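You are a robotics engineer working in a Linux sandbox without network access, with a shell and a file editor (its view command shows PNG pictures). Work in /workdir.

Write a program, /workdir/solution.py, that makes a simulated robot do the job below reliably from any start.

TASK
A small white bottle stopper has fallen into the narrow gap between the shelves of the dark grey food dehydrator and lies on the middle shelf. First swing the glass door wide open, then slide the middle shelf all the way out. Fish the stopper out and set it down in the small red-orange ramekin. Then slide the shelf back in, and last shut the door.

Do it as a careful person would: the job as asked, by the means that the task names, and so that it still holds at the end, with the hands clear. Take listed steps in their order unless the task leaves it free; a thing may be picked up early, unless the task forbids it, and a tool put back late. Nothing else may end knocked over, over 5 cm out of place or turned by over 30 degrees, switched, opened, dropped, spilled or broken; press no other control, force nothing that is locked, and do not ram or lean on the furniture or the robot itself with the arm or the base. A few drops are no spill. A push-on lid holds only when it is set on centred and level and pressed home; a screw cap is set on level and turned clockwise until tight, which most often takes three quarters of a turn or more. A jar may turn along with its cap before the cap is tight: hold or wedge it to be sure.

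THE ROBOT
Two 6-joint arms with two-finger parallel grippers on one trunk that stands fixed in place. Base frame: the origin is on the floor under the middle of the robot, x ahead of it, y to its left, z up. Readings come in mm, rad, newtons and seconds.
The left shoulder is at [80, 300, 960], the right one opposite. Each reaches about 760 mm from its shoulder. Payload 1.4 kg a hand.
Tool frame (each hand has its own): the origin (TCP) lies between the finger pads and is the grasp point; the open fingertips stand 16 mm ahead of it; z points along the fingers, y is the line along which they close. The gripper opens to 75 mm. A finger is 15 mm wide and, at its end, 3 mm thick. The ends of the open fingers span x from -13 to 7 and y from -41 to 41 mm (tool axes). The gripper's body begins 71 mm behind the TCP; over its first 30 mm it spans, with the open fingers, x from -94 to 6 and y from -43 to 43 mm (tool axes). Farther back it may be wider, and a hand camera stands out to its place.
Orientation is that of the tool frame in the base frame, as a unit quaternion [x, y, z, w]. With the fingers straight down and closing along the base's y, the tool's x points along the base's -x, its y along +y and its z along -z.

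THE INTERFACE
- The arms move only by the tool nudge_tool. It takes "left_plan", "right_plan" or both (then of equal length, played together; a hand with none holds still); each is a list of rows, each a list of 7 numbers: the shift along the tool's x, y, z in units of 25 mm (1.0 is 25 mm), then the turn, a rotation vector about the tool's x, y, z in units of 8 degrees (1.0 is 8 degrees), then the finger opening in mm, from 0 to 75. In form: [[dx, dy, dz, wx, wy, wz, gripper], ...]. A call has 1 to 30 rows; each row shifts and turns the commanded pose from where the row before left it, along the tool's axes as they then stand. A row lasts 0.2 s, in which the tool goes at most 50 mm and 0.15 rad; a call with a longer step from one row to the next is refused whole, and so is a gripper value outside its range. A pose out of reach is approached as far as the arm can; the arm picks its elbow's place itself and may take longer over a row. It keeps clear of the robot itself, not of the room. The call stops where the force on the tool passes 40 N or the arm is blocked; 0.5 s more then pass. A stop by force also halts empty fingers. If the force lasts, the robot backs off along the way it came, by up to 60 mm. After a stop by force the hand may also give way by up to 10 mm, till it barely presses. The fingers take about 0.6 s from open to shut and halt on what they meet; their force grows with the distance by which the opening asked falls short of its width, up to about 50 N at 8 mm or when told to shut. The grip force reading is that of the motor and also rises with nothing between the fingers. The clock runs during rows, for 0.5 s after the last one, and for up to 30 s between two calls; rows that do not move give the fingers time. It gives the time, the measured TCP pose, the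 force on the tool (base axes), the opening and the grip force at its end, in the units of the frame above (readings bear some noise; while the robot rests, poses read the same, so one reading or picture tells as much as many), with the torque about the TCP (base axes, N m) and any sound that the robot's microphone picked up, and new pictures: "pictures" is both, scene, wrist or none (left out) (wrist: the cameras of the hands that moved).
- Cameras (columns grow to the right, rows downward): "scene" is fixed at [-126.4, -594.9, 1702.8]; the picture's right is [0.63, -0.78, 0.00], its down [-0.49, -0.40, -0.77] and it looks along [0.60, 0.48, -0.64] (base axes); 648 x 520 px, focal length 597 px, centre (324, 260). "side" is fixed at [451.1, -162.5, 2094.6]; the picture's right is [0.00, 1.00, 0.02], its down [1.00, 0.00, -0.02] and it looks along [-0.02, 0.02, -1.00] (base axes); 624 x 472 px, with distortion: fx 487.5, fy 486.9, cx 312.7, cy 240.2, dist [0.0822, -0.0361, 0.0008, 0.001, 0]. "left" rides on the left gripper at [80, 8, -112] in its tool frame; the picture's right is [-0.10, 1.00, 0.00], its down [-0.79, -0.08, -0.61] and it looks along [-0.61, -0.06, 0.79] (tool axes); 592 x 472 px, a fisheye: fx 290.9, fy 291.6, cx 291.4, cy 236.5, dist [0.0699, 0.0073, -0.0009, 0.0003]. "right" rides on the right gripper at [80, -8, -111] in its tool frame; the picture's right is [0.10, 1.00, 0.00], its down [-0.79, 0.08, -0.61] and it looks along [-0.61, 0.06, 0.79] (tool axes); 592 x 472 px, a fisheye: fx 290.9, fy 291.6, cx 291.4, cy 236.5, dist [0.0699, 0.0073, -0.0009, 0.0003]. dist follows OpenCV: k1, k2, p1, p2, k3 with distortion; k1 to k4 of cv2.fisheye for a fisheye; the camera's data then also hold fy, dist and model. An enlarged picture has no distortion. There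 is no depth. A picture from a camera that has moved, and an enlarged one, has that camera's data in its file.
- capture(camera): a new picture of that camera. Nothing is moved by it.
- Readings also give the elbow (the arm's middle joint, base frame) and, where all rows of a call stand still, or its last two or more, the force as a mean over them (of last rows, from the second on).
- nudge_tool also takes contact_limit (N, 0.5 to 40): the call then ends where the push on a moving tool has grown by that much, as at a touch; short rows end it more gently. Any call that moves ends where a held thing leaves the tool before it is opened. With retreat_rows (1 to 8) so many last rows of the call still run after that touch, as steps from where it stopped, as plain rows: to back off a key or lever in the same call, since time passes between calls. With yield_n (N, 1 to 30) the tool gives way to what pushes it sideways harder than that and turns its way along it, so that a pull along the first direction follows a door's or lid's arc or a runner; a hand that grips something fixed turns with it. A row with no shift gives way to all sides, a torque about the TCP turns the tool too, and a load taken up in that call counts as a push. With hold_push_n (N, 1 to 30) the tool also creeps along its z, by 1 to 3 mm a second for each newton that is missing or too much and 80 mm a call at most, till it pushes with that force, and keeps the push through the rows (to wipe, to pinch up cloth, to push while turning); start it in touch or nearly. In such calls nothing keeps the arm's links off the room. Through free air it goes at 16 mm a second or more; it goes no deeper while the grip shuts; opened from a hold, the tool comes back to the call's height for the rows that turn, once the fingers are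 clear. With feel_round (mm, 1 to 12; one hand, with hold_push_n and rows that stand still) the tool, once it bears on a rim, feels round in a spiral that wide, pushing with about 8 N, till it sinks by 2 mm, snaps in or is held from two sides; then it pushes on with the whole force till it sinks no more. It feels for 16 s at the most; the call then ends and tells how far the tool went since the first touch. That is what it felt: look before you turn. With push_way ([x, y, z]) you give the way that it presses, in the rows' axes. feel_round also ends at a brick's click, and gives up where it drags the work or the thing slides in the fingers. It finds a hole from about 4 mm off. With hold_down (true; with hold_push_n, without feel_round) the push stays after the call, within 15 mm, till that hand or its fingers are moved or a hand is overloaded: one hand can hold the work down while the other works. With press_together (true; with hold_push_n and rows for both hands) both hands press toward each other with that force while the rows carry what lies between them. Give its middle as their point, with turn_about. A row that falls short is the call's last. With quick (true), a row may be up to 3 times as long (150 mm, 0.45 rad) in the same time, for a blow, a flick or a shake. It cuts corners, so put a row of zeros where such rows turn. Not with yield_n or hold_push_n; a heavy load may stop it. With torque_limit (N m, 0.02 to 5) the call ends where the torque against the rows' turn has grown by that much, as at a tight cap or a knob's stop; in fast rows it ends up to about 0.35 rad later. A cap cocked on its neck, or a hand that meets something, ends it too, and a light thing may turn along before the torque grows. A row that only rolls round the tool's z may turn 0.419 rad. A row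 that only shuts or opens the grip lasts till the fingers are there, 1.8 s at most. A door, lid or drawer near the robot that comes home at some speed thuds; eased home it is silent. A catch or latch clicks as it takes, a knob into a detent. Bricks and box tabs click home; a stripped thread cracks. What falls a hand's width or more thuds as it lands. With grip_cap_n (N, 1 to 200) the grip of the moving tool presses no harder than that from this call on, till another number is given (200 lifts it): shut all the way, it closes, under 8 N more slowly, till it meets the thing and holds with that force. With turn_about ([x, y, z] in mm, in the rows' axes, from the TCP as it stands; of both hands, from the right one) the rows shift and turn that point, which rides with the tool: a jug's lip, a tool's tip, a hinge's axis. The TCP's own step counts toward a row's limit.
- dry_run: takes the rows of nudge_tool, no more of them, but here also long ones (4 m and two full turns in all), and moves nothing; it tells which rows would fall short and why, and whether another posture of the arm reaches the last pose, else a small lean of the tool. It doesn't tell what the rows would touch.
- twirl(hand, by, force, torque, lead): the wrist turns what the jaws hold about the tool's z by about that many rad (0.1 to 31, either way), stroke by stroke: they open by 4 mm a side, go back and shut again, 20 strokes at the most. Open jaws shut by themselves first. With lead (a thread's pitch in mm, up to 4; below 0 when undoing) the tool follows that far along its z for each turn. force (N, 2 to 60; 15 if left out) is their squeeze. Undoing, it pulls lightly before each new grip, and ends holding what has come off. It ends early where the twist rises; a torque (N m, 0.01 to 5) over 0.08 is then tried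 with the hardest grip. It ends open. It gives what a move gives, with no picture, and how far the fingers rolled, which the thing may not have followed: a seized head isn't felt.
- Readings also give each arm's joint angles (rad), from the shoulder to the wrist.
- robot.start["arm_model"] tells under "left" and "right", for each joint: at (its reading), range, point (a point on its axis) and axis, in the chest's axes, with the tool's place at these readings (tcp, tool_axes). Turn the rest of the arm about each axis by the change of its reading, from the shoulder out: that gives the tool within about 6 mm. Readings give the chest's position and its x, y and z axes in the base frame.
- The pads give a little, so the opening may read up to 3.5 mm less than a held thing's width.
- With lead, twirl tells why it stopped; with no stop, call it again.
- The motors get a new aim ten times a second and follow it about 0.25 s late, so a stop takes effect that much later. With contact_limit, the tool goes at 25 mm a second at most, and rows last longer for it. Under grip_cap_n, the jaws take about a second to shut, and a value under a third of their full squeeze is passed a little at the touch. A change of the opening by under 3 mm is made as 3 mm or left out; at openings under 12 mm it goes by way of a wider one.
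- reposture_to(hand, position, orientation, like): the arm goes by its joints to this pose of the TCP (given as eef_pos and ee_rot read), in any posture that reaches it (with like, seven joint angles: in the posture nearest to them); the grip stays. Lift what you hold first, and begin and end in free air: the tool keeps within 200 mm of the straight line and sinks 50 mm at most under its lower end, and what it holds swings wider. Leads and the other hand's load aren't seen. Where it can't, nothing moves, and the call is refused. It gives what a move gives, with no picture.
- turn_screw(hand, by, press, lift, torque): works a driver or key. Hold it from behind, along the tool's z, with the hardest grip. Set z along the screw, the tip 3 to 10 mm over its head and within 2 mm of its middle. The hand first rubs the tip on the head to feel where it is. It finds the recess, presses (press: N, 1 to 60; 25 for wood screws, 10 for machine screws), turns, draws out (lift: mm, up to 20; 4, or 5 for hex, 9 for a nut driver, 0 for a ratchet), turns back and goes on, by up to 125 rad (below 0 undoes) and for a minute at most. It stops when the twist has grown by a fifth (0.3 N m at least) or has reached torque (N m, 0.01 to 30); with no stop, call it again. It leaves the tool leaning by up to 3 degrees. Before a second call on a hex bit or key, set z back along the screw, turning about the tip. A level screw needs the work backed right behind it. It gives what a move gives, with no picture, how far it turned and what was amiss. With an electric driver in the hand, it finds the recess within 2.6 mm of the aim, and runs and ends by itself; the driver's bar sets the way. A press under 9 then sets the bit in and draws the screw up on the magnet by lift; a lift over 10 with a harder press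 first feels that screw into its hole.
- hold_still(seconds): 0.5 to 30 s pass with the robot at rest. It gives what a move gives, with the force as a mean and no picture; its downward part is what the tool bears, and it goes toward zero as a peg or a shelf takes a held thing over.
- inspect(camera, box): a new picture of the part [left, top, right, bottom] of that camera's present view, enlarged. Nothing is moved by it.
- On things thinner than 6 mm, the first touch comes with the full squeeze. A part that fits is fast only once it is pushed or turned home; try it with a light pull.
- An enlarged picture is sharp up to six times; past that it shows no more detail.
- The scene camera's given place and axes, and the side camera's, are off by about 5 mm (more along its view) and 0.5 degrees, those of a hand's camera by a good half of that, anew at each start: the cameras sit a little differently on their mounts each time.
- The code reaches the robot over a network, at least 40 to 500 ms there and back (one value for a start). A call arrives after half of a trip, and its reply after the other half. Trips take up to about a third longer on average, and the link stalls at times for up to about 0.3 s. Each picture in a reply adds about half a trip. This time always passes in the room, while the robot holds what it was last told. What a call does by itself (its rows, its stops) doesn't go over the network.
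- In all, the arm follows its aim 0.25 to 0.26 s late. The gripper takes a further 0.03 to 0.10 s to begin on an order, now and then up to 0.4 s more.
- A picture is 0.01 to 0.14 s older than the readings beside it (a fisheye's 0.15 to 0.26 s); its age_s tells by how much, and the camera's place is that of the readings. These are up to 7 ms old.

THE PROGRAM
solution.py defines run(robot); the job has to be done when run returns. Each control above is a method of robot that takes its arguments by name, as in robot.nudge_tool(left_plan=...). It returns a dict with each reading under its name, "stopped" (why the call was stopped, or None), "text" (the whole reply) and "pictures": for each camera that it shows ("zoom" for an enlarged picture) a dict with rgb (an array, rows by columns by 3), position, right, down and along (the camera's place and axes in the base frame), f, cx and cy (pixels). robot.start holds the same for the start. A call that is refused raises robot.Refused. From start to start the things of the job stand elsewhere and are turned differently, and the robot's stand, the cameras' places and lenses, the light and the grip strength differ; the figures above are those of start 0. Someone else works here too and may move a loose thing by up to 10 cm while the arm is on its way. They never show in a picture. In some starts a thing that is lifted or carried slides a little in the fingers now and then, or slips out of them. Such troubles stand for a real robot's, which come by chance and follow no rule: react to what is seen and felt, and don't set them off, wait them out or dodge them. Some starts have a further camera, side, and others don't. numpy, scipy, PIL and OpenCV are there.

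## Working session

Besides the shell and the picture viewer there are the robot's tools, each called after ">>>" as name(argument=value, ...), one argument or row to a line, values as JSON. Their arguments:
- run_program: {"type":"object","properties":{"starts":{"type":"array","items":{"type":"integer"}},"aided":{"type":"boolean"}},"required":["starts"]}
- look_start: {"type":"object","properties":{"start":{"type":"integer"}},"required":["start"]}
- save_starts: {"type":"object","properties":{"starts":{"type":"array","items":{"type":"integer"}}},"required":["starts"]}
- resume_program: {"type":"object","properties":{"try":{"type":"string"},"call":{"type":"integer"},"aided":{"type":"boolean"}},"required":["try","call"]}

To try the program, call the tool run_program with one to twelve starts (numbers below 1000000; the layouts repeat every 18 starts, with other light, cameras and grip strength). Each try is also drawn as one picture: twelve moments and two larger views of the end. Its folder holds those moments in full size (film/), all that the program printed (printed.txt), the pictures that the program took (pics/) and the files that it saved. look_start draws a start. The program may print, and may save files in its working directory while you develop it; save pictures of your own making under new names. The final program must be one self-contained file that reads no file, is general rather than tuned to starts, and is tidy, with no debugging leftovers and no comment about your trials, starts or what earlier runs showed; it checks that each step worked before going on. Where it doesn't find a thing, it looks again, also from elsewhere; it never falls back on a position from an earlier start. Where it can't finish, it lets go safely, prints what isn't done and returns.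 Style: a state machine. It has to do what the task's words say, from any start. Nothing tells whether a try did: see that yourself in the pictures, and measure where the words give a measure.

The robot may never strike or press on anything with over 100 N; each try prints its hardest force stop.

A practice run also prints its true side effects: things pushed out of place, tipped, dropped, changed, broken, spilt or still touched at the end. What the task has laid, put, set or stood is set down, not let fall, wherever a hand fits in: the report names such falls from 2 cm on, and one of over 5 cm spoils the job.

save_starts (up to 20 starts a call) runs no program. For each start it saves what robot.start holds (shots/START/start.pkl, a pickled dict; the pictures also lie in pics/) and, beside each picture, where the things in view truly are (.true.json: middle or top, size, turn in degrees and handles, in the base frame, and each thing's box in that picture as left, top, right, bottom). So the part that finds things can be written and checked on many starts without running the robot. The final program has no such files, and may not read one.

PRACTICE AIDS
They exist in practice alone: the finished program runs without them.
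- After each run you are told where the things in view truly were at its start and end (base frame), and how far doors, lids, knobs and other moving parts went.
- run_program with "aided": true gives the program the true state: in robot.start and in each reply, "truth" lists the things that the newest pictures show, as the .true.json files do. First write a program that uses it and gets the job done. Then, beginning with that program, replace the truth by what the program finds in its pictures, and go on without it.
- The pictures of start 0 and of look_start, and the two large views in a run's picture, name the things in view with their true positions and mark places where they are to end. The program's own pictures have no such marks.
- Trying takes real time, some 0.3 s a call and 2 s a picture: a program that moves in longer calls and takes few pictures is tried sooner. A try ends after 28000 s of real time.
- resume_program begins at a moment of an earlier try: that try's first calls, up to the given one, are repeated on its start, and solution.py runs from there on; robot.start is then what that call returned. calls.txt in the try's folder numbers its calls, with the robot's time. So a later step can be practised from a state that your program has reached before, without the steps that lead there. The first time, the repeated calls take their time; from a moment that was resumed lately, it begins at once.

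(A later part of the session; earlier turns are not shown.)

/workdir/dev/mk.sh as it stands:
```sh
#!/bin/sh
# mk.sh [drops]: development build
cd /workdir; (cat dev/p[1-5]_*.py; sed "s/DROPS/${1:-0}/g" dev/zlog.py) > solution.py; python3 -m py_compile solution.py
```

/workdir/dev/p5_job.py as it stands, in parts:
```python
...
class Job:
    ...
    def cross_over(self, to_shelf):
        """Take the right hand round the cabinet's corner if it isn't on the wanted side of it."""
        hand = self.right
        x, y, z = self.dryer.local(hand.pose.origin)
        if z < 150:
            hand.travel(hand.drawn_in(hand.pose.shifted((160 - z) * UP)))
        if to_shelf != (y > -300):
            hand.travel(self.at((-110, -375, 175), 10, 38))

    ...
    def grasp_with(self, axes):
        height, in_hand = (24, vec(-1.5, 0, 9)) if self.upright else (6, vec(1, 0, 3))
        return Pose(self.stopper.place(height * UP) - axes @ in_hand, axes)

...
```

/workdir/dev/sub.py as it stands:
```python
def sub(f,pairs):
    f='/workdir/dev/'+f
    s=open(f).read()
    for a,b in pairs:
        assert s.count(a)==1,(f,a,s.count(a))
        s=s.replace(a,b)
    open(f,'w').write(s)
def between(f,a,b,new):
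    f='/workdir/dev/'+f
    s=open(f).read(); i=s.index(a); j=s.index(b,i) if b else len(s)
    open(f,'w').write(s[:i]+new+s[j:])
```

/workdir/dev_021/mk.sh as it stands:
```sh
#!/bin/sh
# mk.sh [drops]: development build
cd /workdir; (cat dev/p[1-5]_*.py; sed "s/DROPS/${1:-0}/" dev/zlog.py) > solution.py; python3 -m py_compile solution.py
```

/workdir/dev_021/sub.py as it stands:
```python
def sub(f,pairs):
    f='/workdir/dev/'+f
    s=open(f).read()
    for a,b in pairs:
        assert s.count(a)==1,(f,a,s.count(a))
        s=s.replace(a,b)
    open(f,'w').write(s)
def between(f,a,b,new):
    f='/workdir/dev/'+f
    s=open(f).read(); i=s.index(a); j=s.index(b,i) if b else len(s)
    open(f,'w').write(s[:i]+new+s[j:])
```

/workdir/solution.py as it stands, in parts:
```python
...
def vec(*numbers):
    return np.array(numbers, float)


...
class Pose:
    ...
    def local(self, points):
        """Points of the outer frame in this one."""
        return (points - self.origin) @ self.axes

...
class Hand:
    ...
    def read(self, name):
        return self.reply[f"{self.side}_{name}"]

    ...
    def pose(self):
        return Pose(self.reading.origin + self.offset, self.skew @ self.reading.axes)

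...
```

View /tmp/m.png

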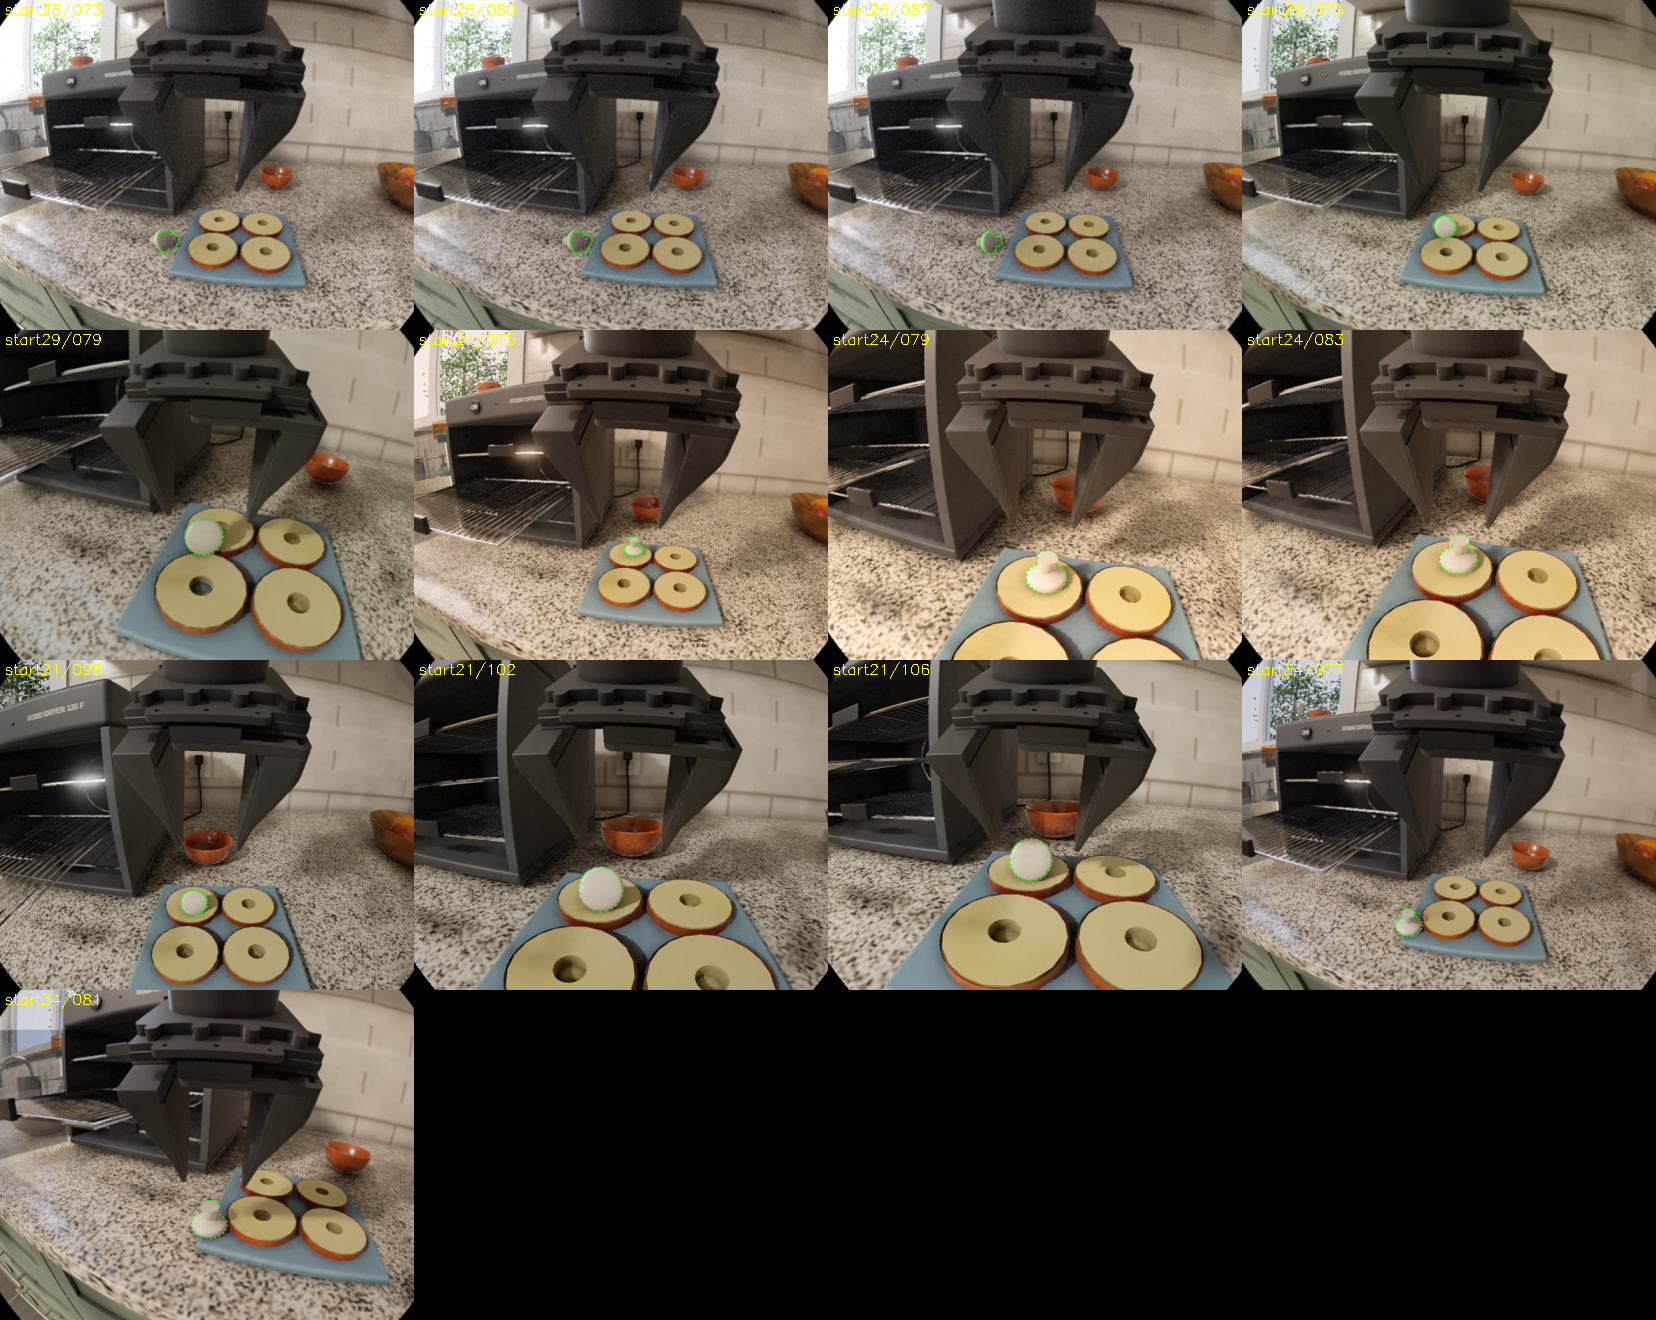

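```bash
cd /workdir; cat > /tmp/e.py <<'E'
exec(open('/workdir/dev/sub.py').read())
sub('p5_job.py',[('(6, vec(1, 0, 3))','(6, vec(0, 0, 8))'),
('        x, y, z = self.dryer.local(hand.pose.origin)\n        if z < 150','        _, y, z = self.dryer.local(hand.pose.origin)\n        if z < 150')])
E
python3 /tmp/e.py; sh dev/mk.sh 2; grep -n "DROPS\|if 2 == 2" solution.py
```

```text
1322:if 2 == 2:
```

>>> run_program(
  starts=[3,42,43,52],
  aided=true,
)

```text
start 3: the program ran to its end; ended at 243 s after 140 calls; force stops 0; side effects: none; picture: runs/024_start3/film.png
truly, at the start (base frame, mm): dehydrator door middle [636.0, -74.0, 1034.0], turned to 0.0 degrees (shut 0.0, open 110.0); middle drying tray middle [761.0, -70.0, 1024.0], slid to 0.0 (shut 0.0, open 180.0); bottle stopper middle [697.0, -70.0, 1038.0], turned 90.0 degrees; ramekin middle [767.0, -318.0, 935.0], turned 177.0 degrees; apple ring middle [556.0, -304.0, 928.0], turned -90.0 degrees; apple ring middle [556.0, -376.0, 928.0], turned -90.0 degrees; blue fruit board middle [592.0, -340.0, 919.0], turned -90.0 degrees; apple ring middle [628.0, -304.0, 928.0], turned -90.0 degrees; apple ring middle [628.0, -376.0, 928.0], turned -90.0 degrees; bowl cabinet drawer middle [658.0, -271.0, 769.0], slid to 0.0 (shut 0.0, open 400.0); linen chest top drawer middle [657.0, 246.0, 768.0], slid to 0.0 (shut 0.0, open 400.0); popcorn bowl middle [692.0, 260.0, 960.0], turned -90.0 degrees; smoothie glass middle [530.0, 580.0, 979.0], turned 90.0 degrees; linen chest second drawer middle [657.0, 246.0, 603.0], slid to -0.0 (shut 0.0, open 400.0); frother start key middle [730.0, 540.0, 938.0], slid to -0.0 (shut 0.0, open 3.0); popper power key middle [816.0, 260.0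, 974.0], slid to -0.0 (shut 0.0, open 3.0)
truly, at the end (base frame, mm): dehydrator door middle [636.0, -74.0, 1034.0], turned to -0.0 degrees (shut 0.0, open 110.0); middle drying tray middle [760.0, -70.0, 1024.0], slid to 0.2 (shut 0.0, open 180.0); bottle stopper middle [771.0, -318.0, 933.0], turned 69.0 degrees; ramekin middle [767.0, -318.0, 935.0], turned 177.0 degrees; apple ring middle [556.0, -304.0, 928.0], turned -90.0 degrees; apple ring middle [556.0, -376.0, 928.0], turned -90.0 degrees; blue fruit board middle [592.0, -340.0, 919.0], turned -90.0 degrees; apple ring middle [628.0, -304.0, 928.0], turned -90.0 degrees; apple ring middle [628.0, -376.0, 928.0], turned -90.0 degrees; dehydrator power key middle [639.0, -20.0, 1171.0], slid to -0.0 (shut 0.0, open 3.0); top drying tray middle [761.0, -70.0, 1084.0], slid to 0.0 (shut 0.0, open 180.0); bottom drying tray middle [761.0, -70.0, 964.0], slid to 0.0 (shut 0.0, open 180.0); bowl cabinet drawer middle [658.0, -271.0, 769.0], slid to 0.0 (shut 0.0, open 400.0); smoothie glass middle [530.0, 580.0, 979.0], turned 90.0 degrees; food dehydrator middle [792.0, -70.0, 1056.0], turned -90.0 degrees
truly, parts that move: dehydrator door turns from 0 (shut) to 110 (open) degrees: 0 at the start, 0 to 110 on the way, -0 at the end; middle drying tray slides from 0 (shut) to 180 (open) mm: 0 at the start, 0 to 180 on the way, 0.2 at the end; bowl cabinet drawer slides from 0 (shut) to 400 (open) mm: 0 at the start, 0 to 0 on the way, 0 at the end; linen chest top drawer slides from 0 (shut) to 400 (open) mm: 0 at the start, 0 to 0 on the way, 0 at the end; linen chest second drawer slides from 0 (shut) to 400 (open) mm: -0 at the start, -0 to -0 on the way, -0 at the end; frother start key slides from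 0 (shut) to 3 (open) mm: -0 at the start, -0 to -0 on the way, -0 at the end; popper power key slides from 0 (shut) to 3 (open) mm: -0 at the start, -0 to -0 on the way, -0 at the end; dehydrator power key slides from 0 (shut) to 3 (open) mm: -0 at the start, -0 to -0 on the way, -0 at the end
The job is done.

start 42: the program ran to its end; ended at 198 s after 131 calls; force stops 0; side effects: none; picture: runs/024_start42/film.png
truly, at the start (base frame, mm): dehydrator door middle [586.0, -24.0, 1034.0], turned to 0.0 degrees (shut 0.0, open 110.0); middle drying tray middle [711.0, -20.0, 1024.0], slid to 0.0 (shut 0.0, open 180.0); bottle stopper middle [647.0, -20.0, 1038.0], turned 90.0 degrees; ramekin middle [762.0, -275.0, 935.0], turned -159.0 degrees; apple ring middle [506.0, -326.0, 928.0], turned -90.0 degrees; apple ring middle [506.0, -254.0, 928.0], turned -90.0 degrees; blue fruit board middle [542.0, -290.0, 919.0], turned -90.0 degrees; apple ring middle [578.0, -326.0, 928.0], turned -90.0 degrees; apple ring middle [578.0, -254.0, 928.0], turned -90.0 degrees; linen chest top drawer middle [607.0, 296.0, 768.0], slid to 0.0 (shut 0.0, open 400.0); bowl cabinet drawer middle [608.0, -221.0, 769.0], slid to 0.0 (shut 0.0, open 400.0); popcorn bowl middle [642.0, 310.0, 960.0], turned -90.0 degrees; smoothie glass middle [480.0, 630.0, 979.0], turned 90.0 degrees; linen chest second drawer middle [607.0, 296.0, 603.0], slid to -0.0 (shut 0.0, open 400.0)
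truly, at the end (base frame, mm): dehydrator door middle [586.0, -24.0, 1034.0], turned to -0.0 degrees (shut 0.0, open 110.0); middle drying tray middle [711.0, -20.0, 1024.0], slid to 0.0 (shut 0.0, open 180.0); bottle stopper middle [763.0, -274.0, 933.0], turned 59.0 degrees; ramekin middle [762.0, -275.0, 935.0], turned -159.0 degrees; apple ring middle [506.0, -254.0, 928.0], turned -90.0 degrees; apple ring middle [506.0, -326.0, 928.0], turned -90.0 degrees; blue fruit board middle [542.0, -290.0, 919.0], turned -90.0 degrees; apple ring middle [578.0, -254.0, 928.0], turned -90.0 degrees; apple ring middle [578.0, -326.0, 928.0], turned -90.0 degrees; dehydrator power key middle [589.0, 30.0, 1171.0], slid to -0.0 (shut 0.0, open 3.0); top drying tray middle [711.0, -20.0, 1084.0], slid to 0.0 (shut 0.0, open 180.0); smoothie glass middle [480.0, 630.0, 979.0], turned 90.0 degrees; bottom drying tray middle [711.0, -20.0, 964.0], slid to 0.0 (shut 0.0, open 180.0); bowl cabinet drawer middle [608.0, -221.0, 769.0], slid to 0.0 (shut 0.0, open 400.0); food dehydrator middle [742.0, -20.0, 1056.0], turned -90.0 degrees; popcorn bowl middle [642.0, 310.0, 960.0], turned -90.0 degrees
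truly, parts that move: dehydrator door turns from 0 (shut) to 110 (open) degrees: 0 at the start, 0 to 108.7 on the way, -0 at the end; middle drying tray slides from 0 (shut) to 180 (open) mm: 0 at the start, 0 to 180 on the way, 0 at the end; linen chest top drawer slides from 0 (shut) to 400 (open) mm: 0 at the start, 0 to 0 on the way, 0 at the end; bowl cabinet drawer slides from 0 (shut) to 400 (open) mm: 0 at the start, 0 to 0 on the way, 0 at the end; linen chest second drawer slides from 0 (shut) to 400 (open) mm: -0 at the start, -0 to -0 on the way, -0 at the end; dehydrator power key slides from 0 (shut) to 3 (open) mm: -0 at the start, -0 to -0 on the way, -0 at the end; top drying tray slides from 0 (shut) to 180 (open) mm: 0 at the start, 0 to 0 on the way, 0 at the end; bottom drying tray slides from 0 (shut) to 180 (open) mm: 0 at the start, 0 to 0 on the way, 0 at the end
The job is done.

start 43: the program ran to its end; ended at 254 s after 132 calls; force stops 0; side effects: none; picture: runs/024_start43/film.png
truly, at the start (base frame, mm): dehydrator door middle [586.0, -24.0, 1034.0], turned to 0.0 degrees (shut 0.0, open 110.0); middle drying tray middle [711.0, -20.0, 1024.0], slid to 0.0 (shut 0.0, open 180.0); bottle stopper middle [647.0, -20.0, 1038.0], turned 90.0 degrees; ramekin middle [718.0, -327.0, 935.0], turned -136.0 degrees; apple ring middle [506.0, -326.0, 928.0], turned -90.0 degrees; apple ring middle [506.0, -254.0, 928.0], turned -90.0 degrees; blue fruit board middle [542.0, -290.0, 919.0], turned -90.0 degrees; apple ring middle [578.0, -326.0, 928.0], turned -90.0 degrees; apple ring middle [578.0, -254.0, 928.0], turned -90.0 degrees; linen chest top drawer middle [607.0, 296.0, 768.0], slid to 0.0 (shut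 0.0, open 400.0); bowl cabinet drawer middle [608.0, -221.0, 769.0], slid to 0.0 (shut 0.0, open 400.0); popcorn bowl middle [642.0, 310.0, 960.0], turned -90.0 degrees; smoothie glass middle [480.0, 630.0, 979.0], turned 90.0 degrees; linen chest second drawer middle [607.0, 296.0, 603.0], slid to -0.0 (shut 0.0, open 400.0); strawberry middle [-19.0, -594.0, 934.0], turned 46.0 degrees
truly, at the end (base frame, mm): dehydrator door middle [586.0, -24.0, 1034.0], turned to -0.0 degrees (shut 0.0, open 110.0); middle drying tray middle [711.0, -20.0, 1024.0], slid to 0.0 (shut 0.0, open 180.0); bottle stopper middle [727.0, -326.0, 933.0], turned 47.0 degrees; ramekin middle [718.0, -327.0, 935.0], turned -136.0 degrees; apple ring middle [506.0, -254.0, 928.0], turned -90.0 degrees; apple ring middle [506.0, -326.0, 928.0], turned -90.0 degrees; blue fruit board middle [542.0, -290.0, 919.0], turned -90.0 degrees; apple ring middle [578.0, -254.0, 928.0], turned -90.0 degrees; apple ring middle [578.0, -326.0, 928.0], turned -90.0 degrees; dehydrator power key middle [589.0, 30.0, 1171.0], slid to -0.0 (shut 0.0, open 3.0); top drying tray middle [711.0, -20.0, 1084.0], slid to 0.0 (shut 0.0, open 180.0); bottom drying tray middle [711.0, -20.0, 964.0], slid to 0.0 (shut 0.0, open 180.0); bowl cabinet drawer middle [608.0, -221.0, 769.0], slid to 0.0 (shut 0.0, open 400.0); smoothie glass middle [480.0, 630.0, 979.0], turned 90.0 degrees; food dehydrator middle [742.0, -20.0, 1056.0], turned -90.0 degrees; popcorn bowl middle [642.0, 310.0, 960.0], turned -90.0 degrees
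truly, parts that move: dehydrator door turns from 0 (shut) to 110 (open) degrees: 0 at the start, 0 to 110 on the way, -0 at the end; middle drying tray slides from 0 (shut) to 180 (open) mm: 0 at the start, 0 to 180 on the way, 0 at the end; linen chest top drawer slides from 0 (shut) to 400 (open) mm: 0 at the start, 0 to 0 on the way, 0 at the end; bowl cabinet drawer slides from 0 (shut) to 400 (open) mm: 0 at the start, 0 to 0 on the way, 0 at the end; linen chest second drawer slides from 0 (shut) to 400 (open) mm: -0 at the start, -0 to -0 on the way, -0 at the end; dehydrator power key slides from 0 (shut) to 3 (open) mm: -0 at the start, -0 to -0 on the way, -0 at the end; stand mixer beater turns from 0 (shut) to 180 (open) degrees: 0 at the start, 0 to 0 on the way, 0 at the end; top drying tray slides from 0 (shut) to 180 (open) mm: 0 at the start, 0 to 0 on the way, 0 at the end
The job is done.

start 52: the program ran to its end; ended at 211 s after 126 calls; force stops 0; side effects: none; picture: runs/024_start52/film.png
truly, at the start (base frame, mm): dehydrator door middle [686.0, -24.0, 1034.0], turned to 0.0 degrees (shut 0.0, open 110.0); middle drying tray middle [811.0, -20.0, 1024.0], slid to 0.0 (shut 0.0, open 180.0); bottle stopper middle [747.0, -20.0, 1038.0], turned 90.0 degrees; ramekin middle [816.0, -400.0, 935.0], turned 179.0 degrees; apple ring middle [606.0, -326.0, 928.0], turned -90.0 degrees; apple ring middle [606.0, -254.0, 928.0], turned -90.0 degrees; blue fruit board middle [642.0, -290.0, 919.0], turned -90.0 degrees; apple ring middle [678.0, -326.0, 928.0], turned -90.0 degrees; apple ring middle [678.0, -254.0, 928.0], turned -90.0 degrees; linen chest top drawer middle [707.0, 296.0, 768.0], slid to 0.0 (shut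 0.0, open 400.0); bowl cabinet drawer middle [708.0, -221.0, 769.0], slid to 0.0 (shut 0.0, open 400.0); popcorn bowl middle [742.0, 310.0, 960.0], turned -90.0 degrees; smoothie glass middle [580.0, 630.0, 979.0], turned 90.0 degrees; linen chest second drawer middle [707.0, 296.0, 603.0], slid to -0.0 (shut 0.0, open 400.0); strawberry middle [81.0, -594.0, 934.0], turned 46.0 degrees; berry bowl middle [70.0, -600.0, 932.0], turned -180.0 degrees
truly, at the end (base frame, mm): dehydrator door middle [686.0, -24.0, 1034.0], turned to -0.0 degrees (shut 0.0, open 110.0); middle drying tray middle [810.0, -20.0, 1024.0], slid to 0.9 (shut 0.0, open 180.0); bottle stopper middle [822.0, -401.0, 933.0], turned 89.0 degrees; ramekin middle [816.0, -400.0, 935.0], turned 179.0 degrees; apple ring middle [606.0, -254.0, 928.0], turned -90.0 degrees; apple ring middle [606.0, -326.0, 928.0], turned -90.0 degrees; blue fruit board middle [642.0, -290.0, 919.0], turned -90.0 degrees; apple ring middle [678.0, -254.0, 928.0], turned -90.0 degrees; apple ring middle [678.0, -326.0, 928.0], turned -90.0 degrees; dehydrator power key middle [689.0, 30.0, 1171.0], slid to -0.0 (shut 0.0, open 3.0); top drying tray middle [811.0, -20.0, 1084.0], slid to 0.0 (shut 0.0, open 180.0); bottom drying tray middle [811.0, -20.0, 964.0], slid to 0.0 (shut 0.0, open 180.0); bowl cabinet drawer middle [708.0, -221.0, 769.0], slid to 0.0 (shut 0.0, open 400.0); food dehydrator middle [842.0, -20.0, 1056.0], turned -90.0 degrees; smoothie glass middle [580.0, 630.0, 979.0], turned 90.0 degrees
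truly, parts that move: dehydrator door turns from 0 (shut) to 110 (open) degrees: 0 at the start, 0 to 108.8 on the way, -0 at the end; middle drying tray slides from 0 (shut) to 180 (open) mm: 0 at the start, 0 to 180 on the way, 0.9 at the end; linen chest top drawer slides from 0 (shut) to 400 (open) mm: 0 at the start, 0 to 0 on the way, 0 at the end; bowl cabinet drawer slides from 0 (shut) to 400 (open) mm: 0 at the start, 0 to 0 on the way, 0 at the end; linen chest second drawer slides from 0 (shut) to 400 (open) mm: -0 at the start, -0 to -0 on the way, -0 at the end; dehydrator power key slides from 0 (shut) to 3 (open) mm: -0 at the start, -0 to -0 on the way, -0 at the end; stand mixer beater turns from 0 (shut) to 180 (open) degrees: 0 at the start, 0 to 0 on the way, 0 at the end; top drying tray slides from 0 (shut) to 180 (open) mm: 0 at the start, 0 to 0 on the way, 0 at the end
The job is done.
```

```bash
cd /workdir; grep -H "sight_dryer\|MOVED\|RELEASE\|find_ramekin\|holds_stopper" runs/024_*/log.txt | sed 's#runs/##; s#/log.txt:# #' | cut -c1-120; echo; grep -H RELEASE runs/023_*/log.txt | sed 's#runs/##; s#/log.txt:# #'
```

```text
024_start3     sight_dryer [646.5  81.  914. ] 18.1s
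024_start3     find_ramekin [ 799.5 -330.   923. ] 0.7s
024_start3 MOVED [2] [ 740.4 -397.9  923. ]
024_start3     find_ramekin [ 781.2 -323.6  926.3] 1.0s
024_start3 RELEASE true [ 0.  3. 22.] pitch 24.0
024_start3     find_ramekin [ 779.4 -317.4  918.8] 0.5s
024_start3     holds_stopper True 0.0s
024_start42     sight_dryer [582.9 134.6 914. ] 16.8s
024_start42 MOVED [1] [ 715.1 -345.8  914. ]
024_start42     find_ramekin [ 754.1 -278.8  916.7] 0.8s
024_start42     find_ramekin [ 765.5 -278.9  916.9] 0.9s
024_start42 RELEASE true [ 0. -2. 14.] pitch 28.0
024_start42     find_ramekin [ 763.4 -285.3  915.5] 0.4s
024_start42     holds_stopper True 0.0s
024_start43     sight_dryer [586.7 135.8 914. ] 17.8s
024_start43 MOVED [1] [ 800.9 -392.9  914. ]
024_start43     find_ramekin [ 727.  -326.6  923. ] 1.0s
024_start43     find_ramekin [ 729.1 -322.9  921.1] 0.9s
024_start43 RELEASE true [5. 0. 1.] pitch 35.0
024_start43     find_ramekin [ 727.6 -326.5  915.2] 0.5s
024_start43     holds_stopper True 0.0s
024_start52     sight_dryer [676.3 128.2 914. ] 17.3s
024_start52 MOVED [1] [ 795.3 -478.2  914. ]
024_start52     find_ramekin [ 814.9 -400.2  905.3] 0.8s
024_start52     find_ramekin [ 810.9 -402.4  913.7] 0.8s
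024_start52 RELEASE true [-15.   7.  37.] pitch 15.0
024_start52     find_ramekin [ 813.  -404.6  912.3] 0.5s
024_start52     holds_stopper True 0.0s

023_start21 RELEASE true [ 2.  3. 23.] pitch 25.0
023_start24 RELEASE true [ 0. -1. 14.] pitch 28.0
023_start29 RELEASE true [-19. -11.  27.] pitch 22.0
023_start33 RELEASE true [ 7.  4. 10.] pitch 28.0
023_start34 RELEASE true [-19.   5.  41.] pitch 15.0
```

```bash
cd /workdir; cat dev/p5_job.py | sed -n '1,175p'
```

```text
# ------------------------------------------------------------------ the job

SHELF_TOP = 112.0
COUNTER_SPOTS = vec((-60, -390, 0), (110, -430, 0), (40, -570, 0))  # to look at, beside the cabinet
MOST_VISITS = 5


class State(Enum):
    SURVEY = "find the dehydrator"
    PULL_DOOR = "pull the door ajar"
    PUSH_DOOR = "swing the door wide open"
    PULL_SHELF = "slide the middle shelf out"
    SEARCH = "find the stopper"
    PICK = "take the stopper"
    CARRY = "carry the stopper to the ramekin"
    PLACE = "set the stopper down in the ramekin"
    CHECK = "see that the stopper lies in the ramekin"
    PUSH_SHELF = "slide the shelf back in"
    SWING_DOOR = "swing the door back"
    SHUT_DOOR = "shut the door"
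    DONE = "done"


def box_distance(points, low, high):
    return np.linalg.norm(np.maximum(np.maximum(low - points, points - high), 0), axis=1).min()


class Job:
    """What is known of the scene, and for each state a method that returns the next state."""

    def __init__(self, robot):
        self.robot, self.left, self.right = robot, Hand(robot, "left"), Hand(robot, "right")
        self.dryer, self.door, self.shelf = None, 0.0, 0.0
        self.stopper, self.picked_at, self.ramekin, self.clutter = None, None, None, None

    # places

    def at(self, point, *angles):
        """A tool pose in the dehydrator's frame."""
        return self.dryer @ Pose(vec(*point), tool_axes(*angles))

    def at_door(self, angle, out, radius, height, *angles):
        """A tool pose `out` before the door's glass and `radius` from its hinge."""
        return self.at(swung(vec(-out, -radius, height), angle), *angles)

    def facing(self, point, back, height, pitch, aside=0, roll=0):
        """A pose within reach from which the right hand looks at a point."""
        heading = self.right.heading_to(point)
        return self.right.drawn_in(Pose(point + yawed(heading) @ [-back, -aside, height],
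                                        tool_axes(heading, pitch, roll)))

    def on_shelf(self, point):
        return self.dryer.local(point)[2] > SHELF_TOP - 30

    def room(self, pose, opening):
        """How far the right hand, but for its fingertips, would be from dehydrator and counter."""
        points = np.concatenate(hand_points("right", opening))
        points = self.dryer.local(pose.place(points[points[:, 2] < -15]))
        out = vec(self.shelf, 0, 0)
        return min(box_distance(points, WALLS[0], HEAD[1]), box_distance(points, *TAB - out),
                   box_distance(points, RAIL[0] - out, RAIL[1] + [200, 0, 0]),
                   box_distance(swung(points, -self.door), *GLASS), points[:, 2].min())

    def counter(self, point, radius, step):
        """Places at the counter's height around a point, but for those under the cabinet."""
        places = disc(vec(*point[:2], self.dryer.origin[2]), radius, step)
        local = self.dryer.local(places)[:, :2]
        under = ((local > WALLS[0, :2] - 15) & (local < WALLS[1, :2] + 15)).all(1)
        return places[~under & (local[:, 0] > -200)]

    # looking

    def fixed_pictures(self):
        return [self.robot.capture(camera=name)["pictures"][name]
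                for name in ("scene", "side") if name in self.robot.start["pictures"]]

    def look(self, hand, doubt=1.0, door=0.1, shelf=0.1):
        """Correct a hand, the door's angle and the shelf's place by that hand's picture.

        The arguments tell how unsure each of the three is.
        """
        pic, unsure = hand.picture(), vec(12, 12, 12, 3, 3, 3)
        home, spread = np.r_[np.zeros(6), self.door, self.shelf], np.r_[unsure * doubt, door, shelf]
        fit = fit_hand(pic, self.dryer, home, spread)
        if fit.quality_of(0) < 0.42:
            fit = max((fit_hand(pic, self.dryer, home + np.r_[shift, np.zeros(5)], [*unsure * 1.3, door, shelf])
                       for shift in np.r_[np.zeros((1, 3)), 30 * np.eye(3), -30 * np.eye(3)]),
                      key=lambda fit: fit.quality)
        if fit.quality_of(0) < 0.42:
            raise Setback(f"the {hand.side} hand's camera doesn't make out the dehydrator")
        for view, travel in ((1, DOOR_TRAVEL), (2, SHELF_TRAVEL)):
            if spread[5 + view] > 1 and fit.quality_of(view) < 0.45:
                part = np.arange(8) == 5 + view
                near = np.where(part, travel / 25, np.r_[unsure / 10, 0.1, 0.1])
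                other = max((fit_hand(pic, self.dryer, np.where(part, value, fit.x), near)
                             for value in np.linspace(0, travel, 12)), key=lambda fit: fit.quality_of(view))
                if other.quality_of(view) > max(fit.quality_of(view) + 0.1, 0.42):
                    fit = other
        hand.correct(fit.x[:3], fit.x[3:6])
        self.door, self.shelf = np.clip(fit.x[6:], 0, (DOOR_TRAVEL, SHELF_TRAVEL))
        return corrected(pic, fit.x[:3], fit.x[3:6])

    def spot_stopper(self, near):
        """Look for the stopper on the shelf, or on the counter around a point; True if it is seen."""
        if self.on_shelf(near):
            places = grid(self.dryer, (25 - self.shelf, -275), (20, -20), SHELF_TOP, 3)
            self.stopper = find_stopper(self.look(self.right, 0.5), places)
        else:
            self.stopper = find_fallen_stopper(self.right.picture(), self.counter(near, 220, 4))
        return self.stopper is not None

    def guess_ramekin(self, pics):
        """Where in reach the fixed cameras' pictures show a thing most like the ramekin, or None."""
        places = self.counter(self.right.shoulder, 880, 8)
        guesses = [guess for pic in pics for guess in ramekin_guesses(pic, places)]
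        return max(guesses, key=lambda guess: guess[1])[0] if guesses else None

    def view_ramekin(self, near, *viewpoint):
        """Look for the ramekin around a point; gives the picture if it shows the ramekin, else None."""
        pose = self.facing(near, *viewpoint)
        if self.room(pose, 40) < 15:
            return None
        self.right.travel(pose)
        pic = self.right.picture()
        seen = find_ramekin(pic, disc(near, 180, 6))
        if seen is None:
            return None
        self.ramekin = seen
        return pic

    # getting about

    def cross_over(self, to_shelf):
        """Take the right hand round the cabinet's corner if it isn't on the wanted side of it."""
        hand = self.right
        _, y, z = self.dryer.local(hand.pose.origin)
        if z < 150:
            hand.travel(hand.drawn_in(hand.pose.shifted((160 - z) * UP)))
        if to_shelf != (y > -300):
            hand.travel(self.at((-110, -375, 175), 10, 38))

    def let_go(self, pose):
        hand = self.right
        hand.descend(pose)
        hand.grip(hand.opening + 12)
        hand.load = None
        hand.shift(yawed(hand.heading_to(pose.origin)) @ [-15, 0, 45], step=8)

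    def recover(self, state):
        """After a setback, let go of all but the stopper and draw back; gives the state to go on with."""
        hand = self.left if state is State.SWING_DOOR else self.right
        if hand.load is not None and not 8 < hand.grip(0) < 36:
            hand.load = None
        if hand.load is None and hand.asked_opening == 0:
            hand.grip(min(hand.opening + 24, WIDE))
        hand.move(hand.pose.backed(50), step=12)
        if hand.load is not None:
            return State.CARRY
        return {State.PICK: State.SEARCH, State.CARRY: State.SEARCH, State.PLACE: State.CHECK}.get(state, state)

    def give_up(self):
        """Set a stopper that is still in the hand down where it was taken."""
        if self.right.load is not None:
            self.cross_over(self.on_shelf(self.picked_at.origin))
            self.right.travel(self.picked_at.shifted(35 * UP))
            self.let_go(self.picked_at)

    # the states

    def survey(self):
        pics = self.fixed_pictures()
        for hand in (self.left, self.right):
            hand.calibrate()
```

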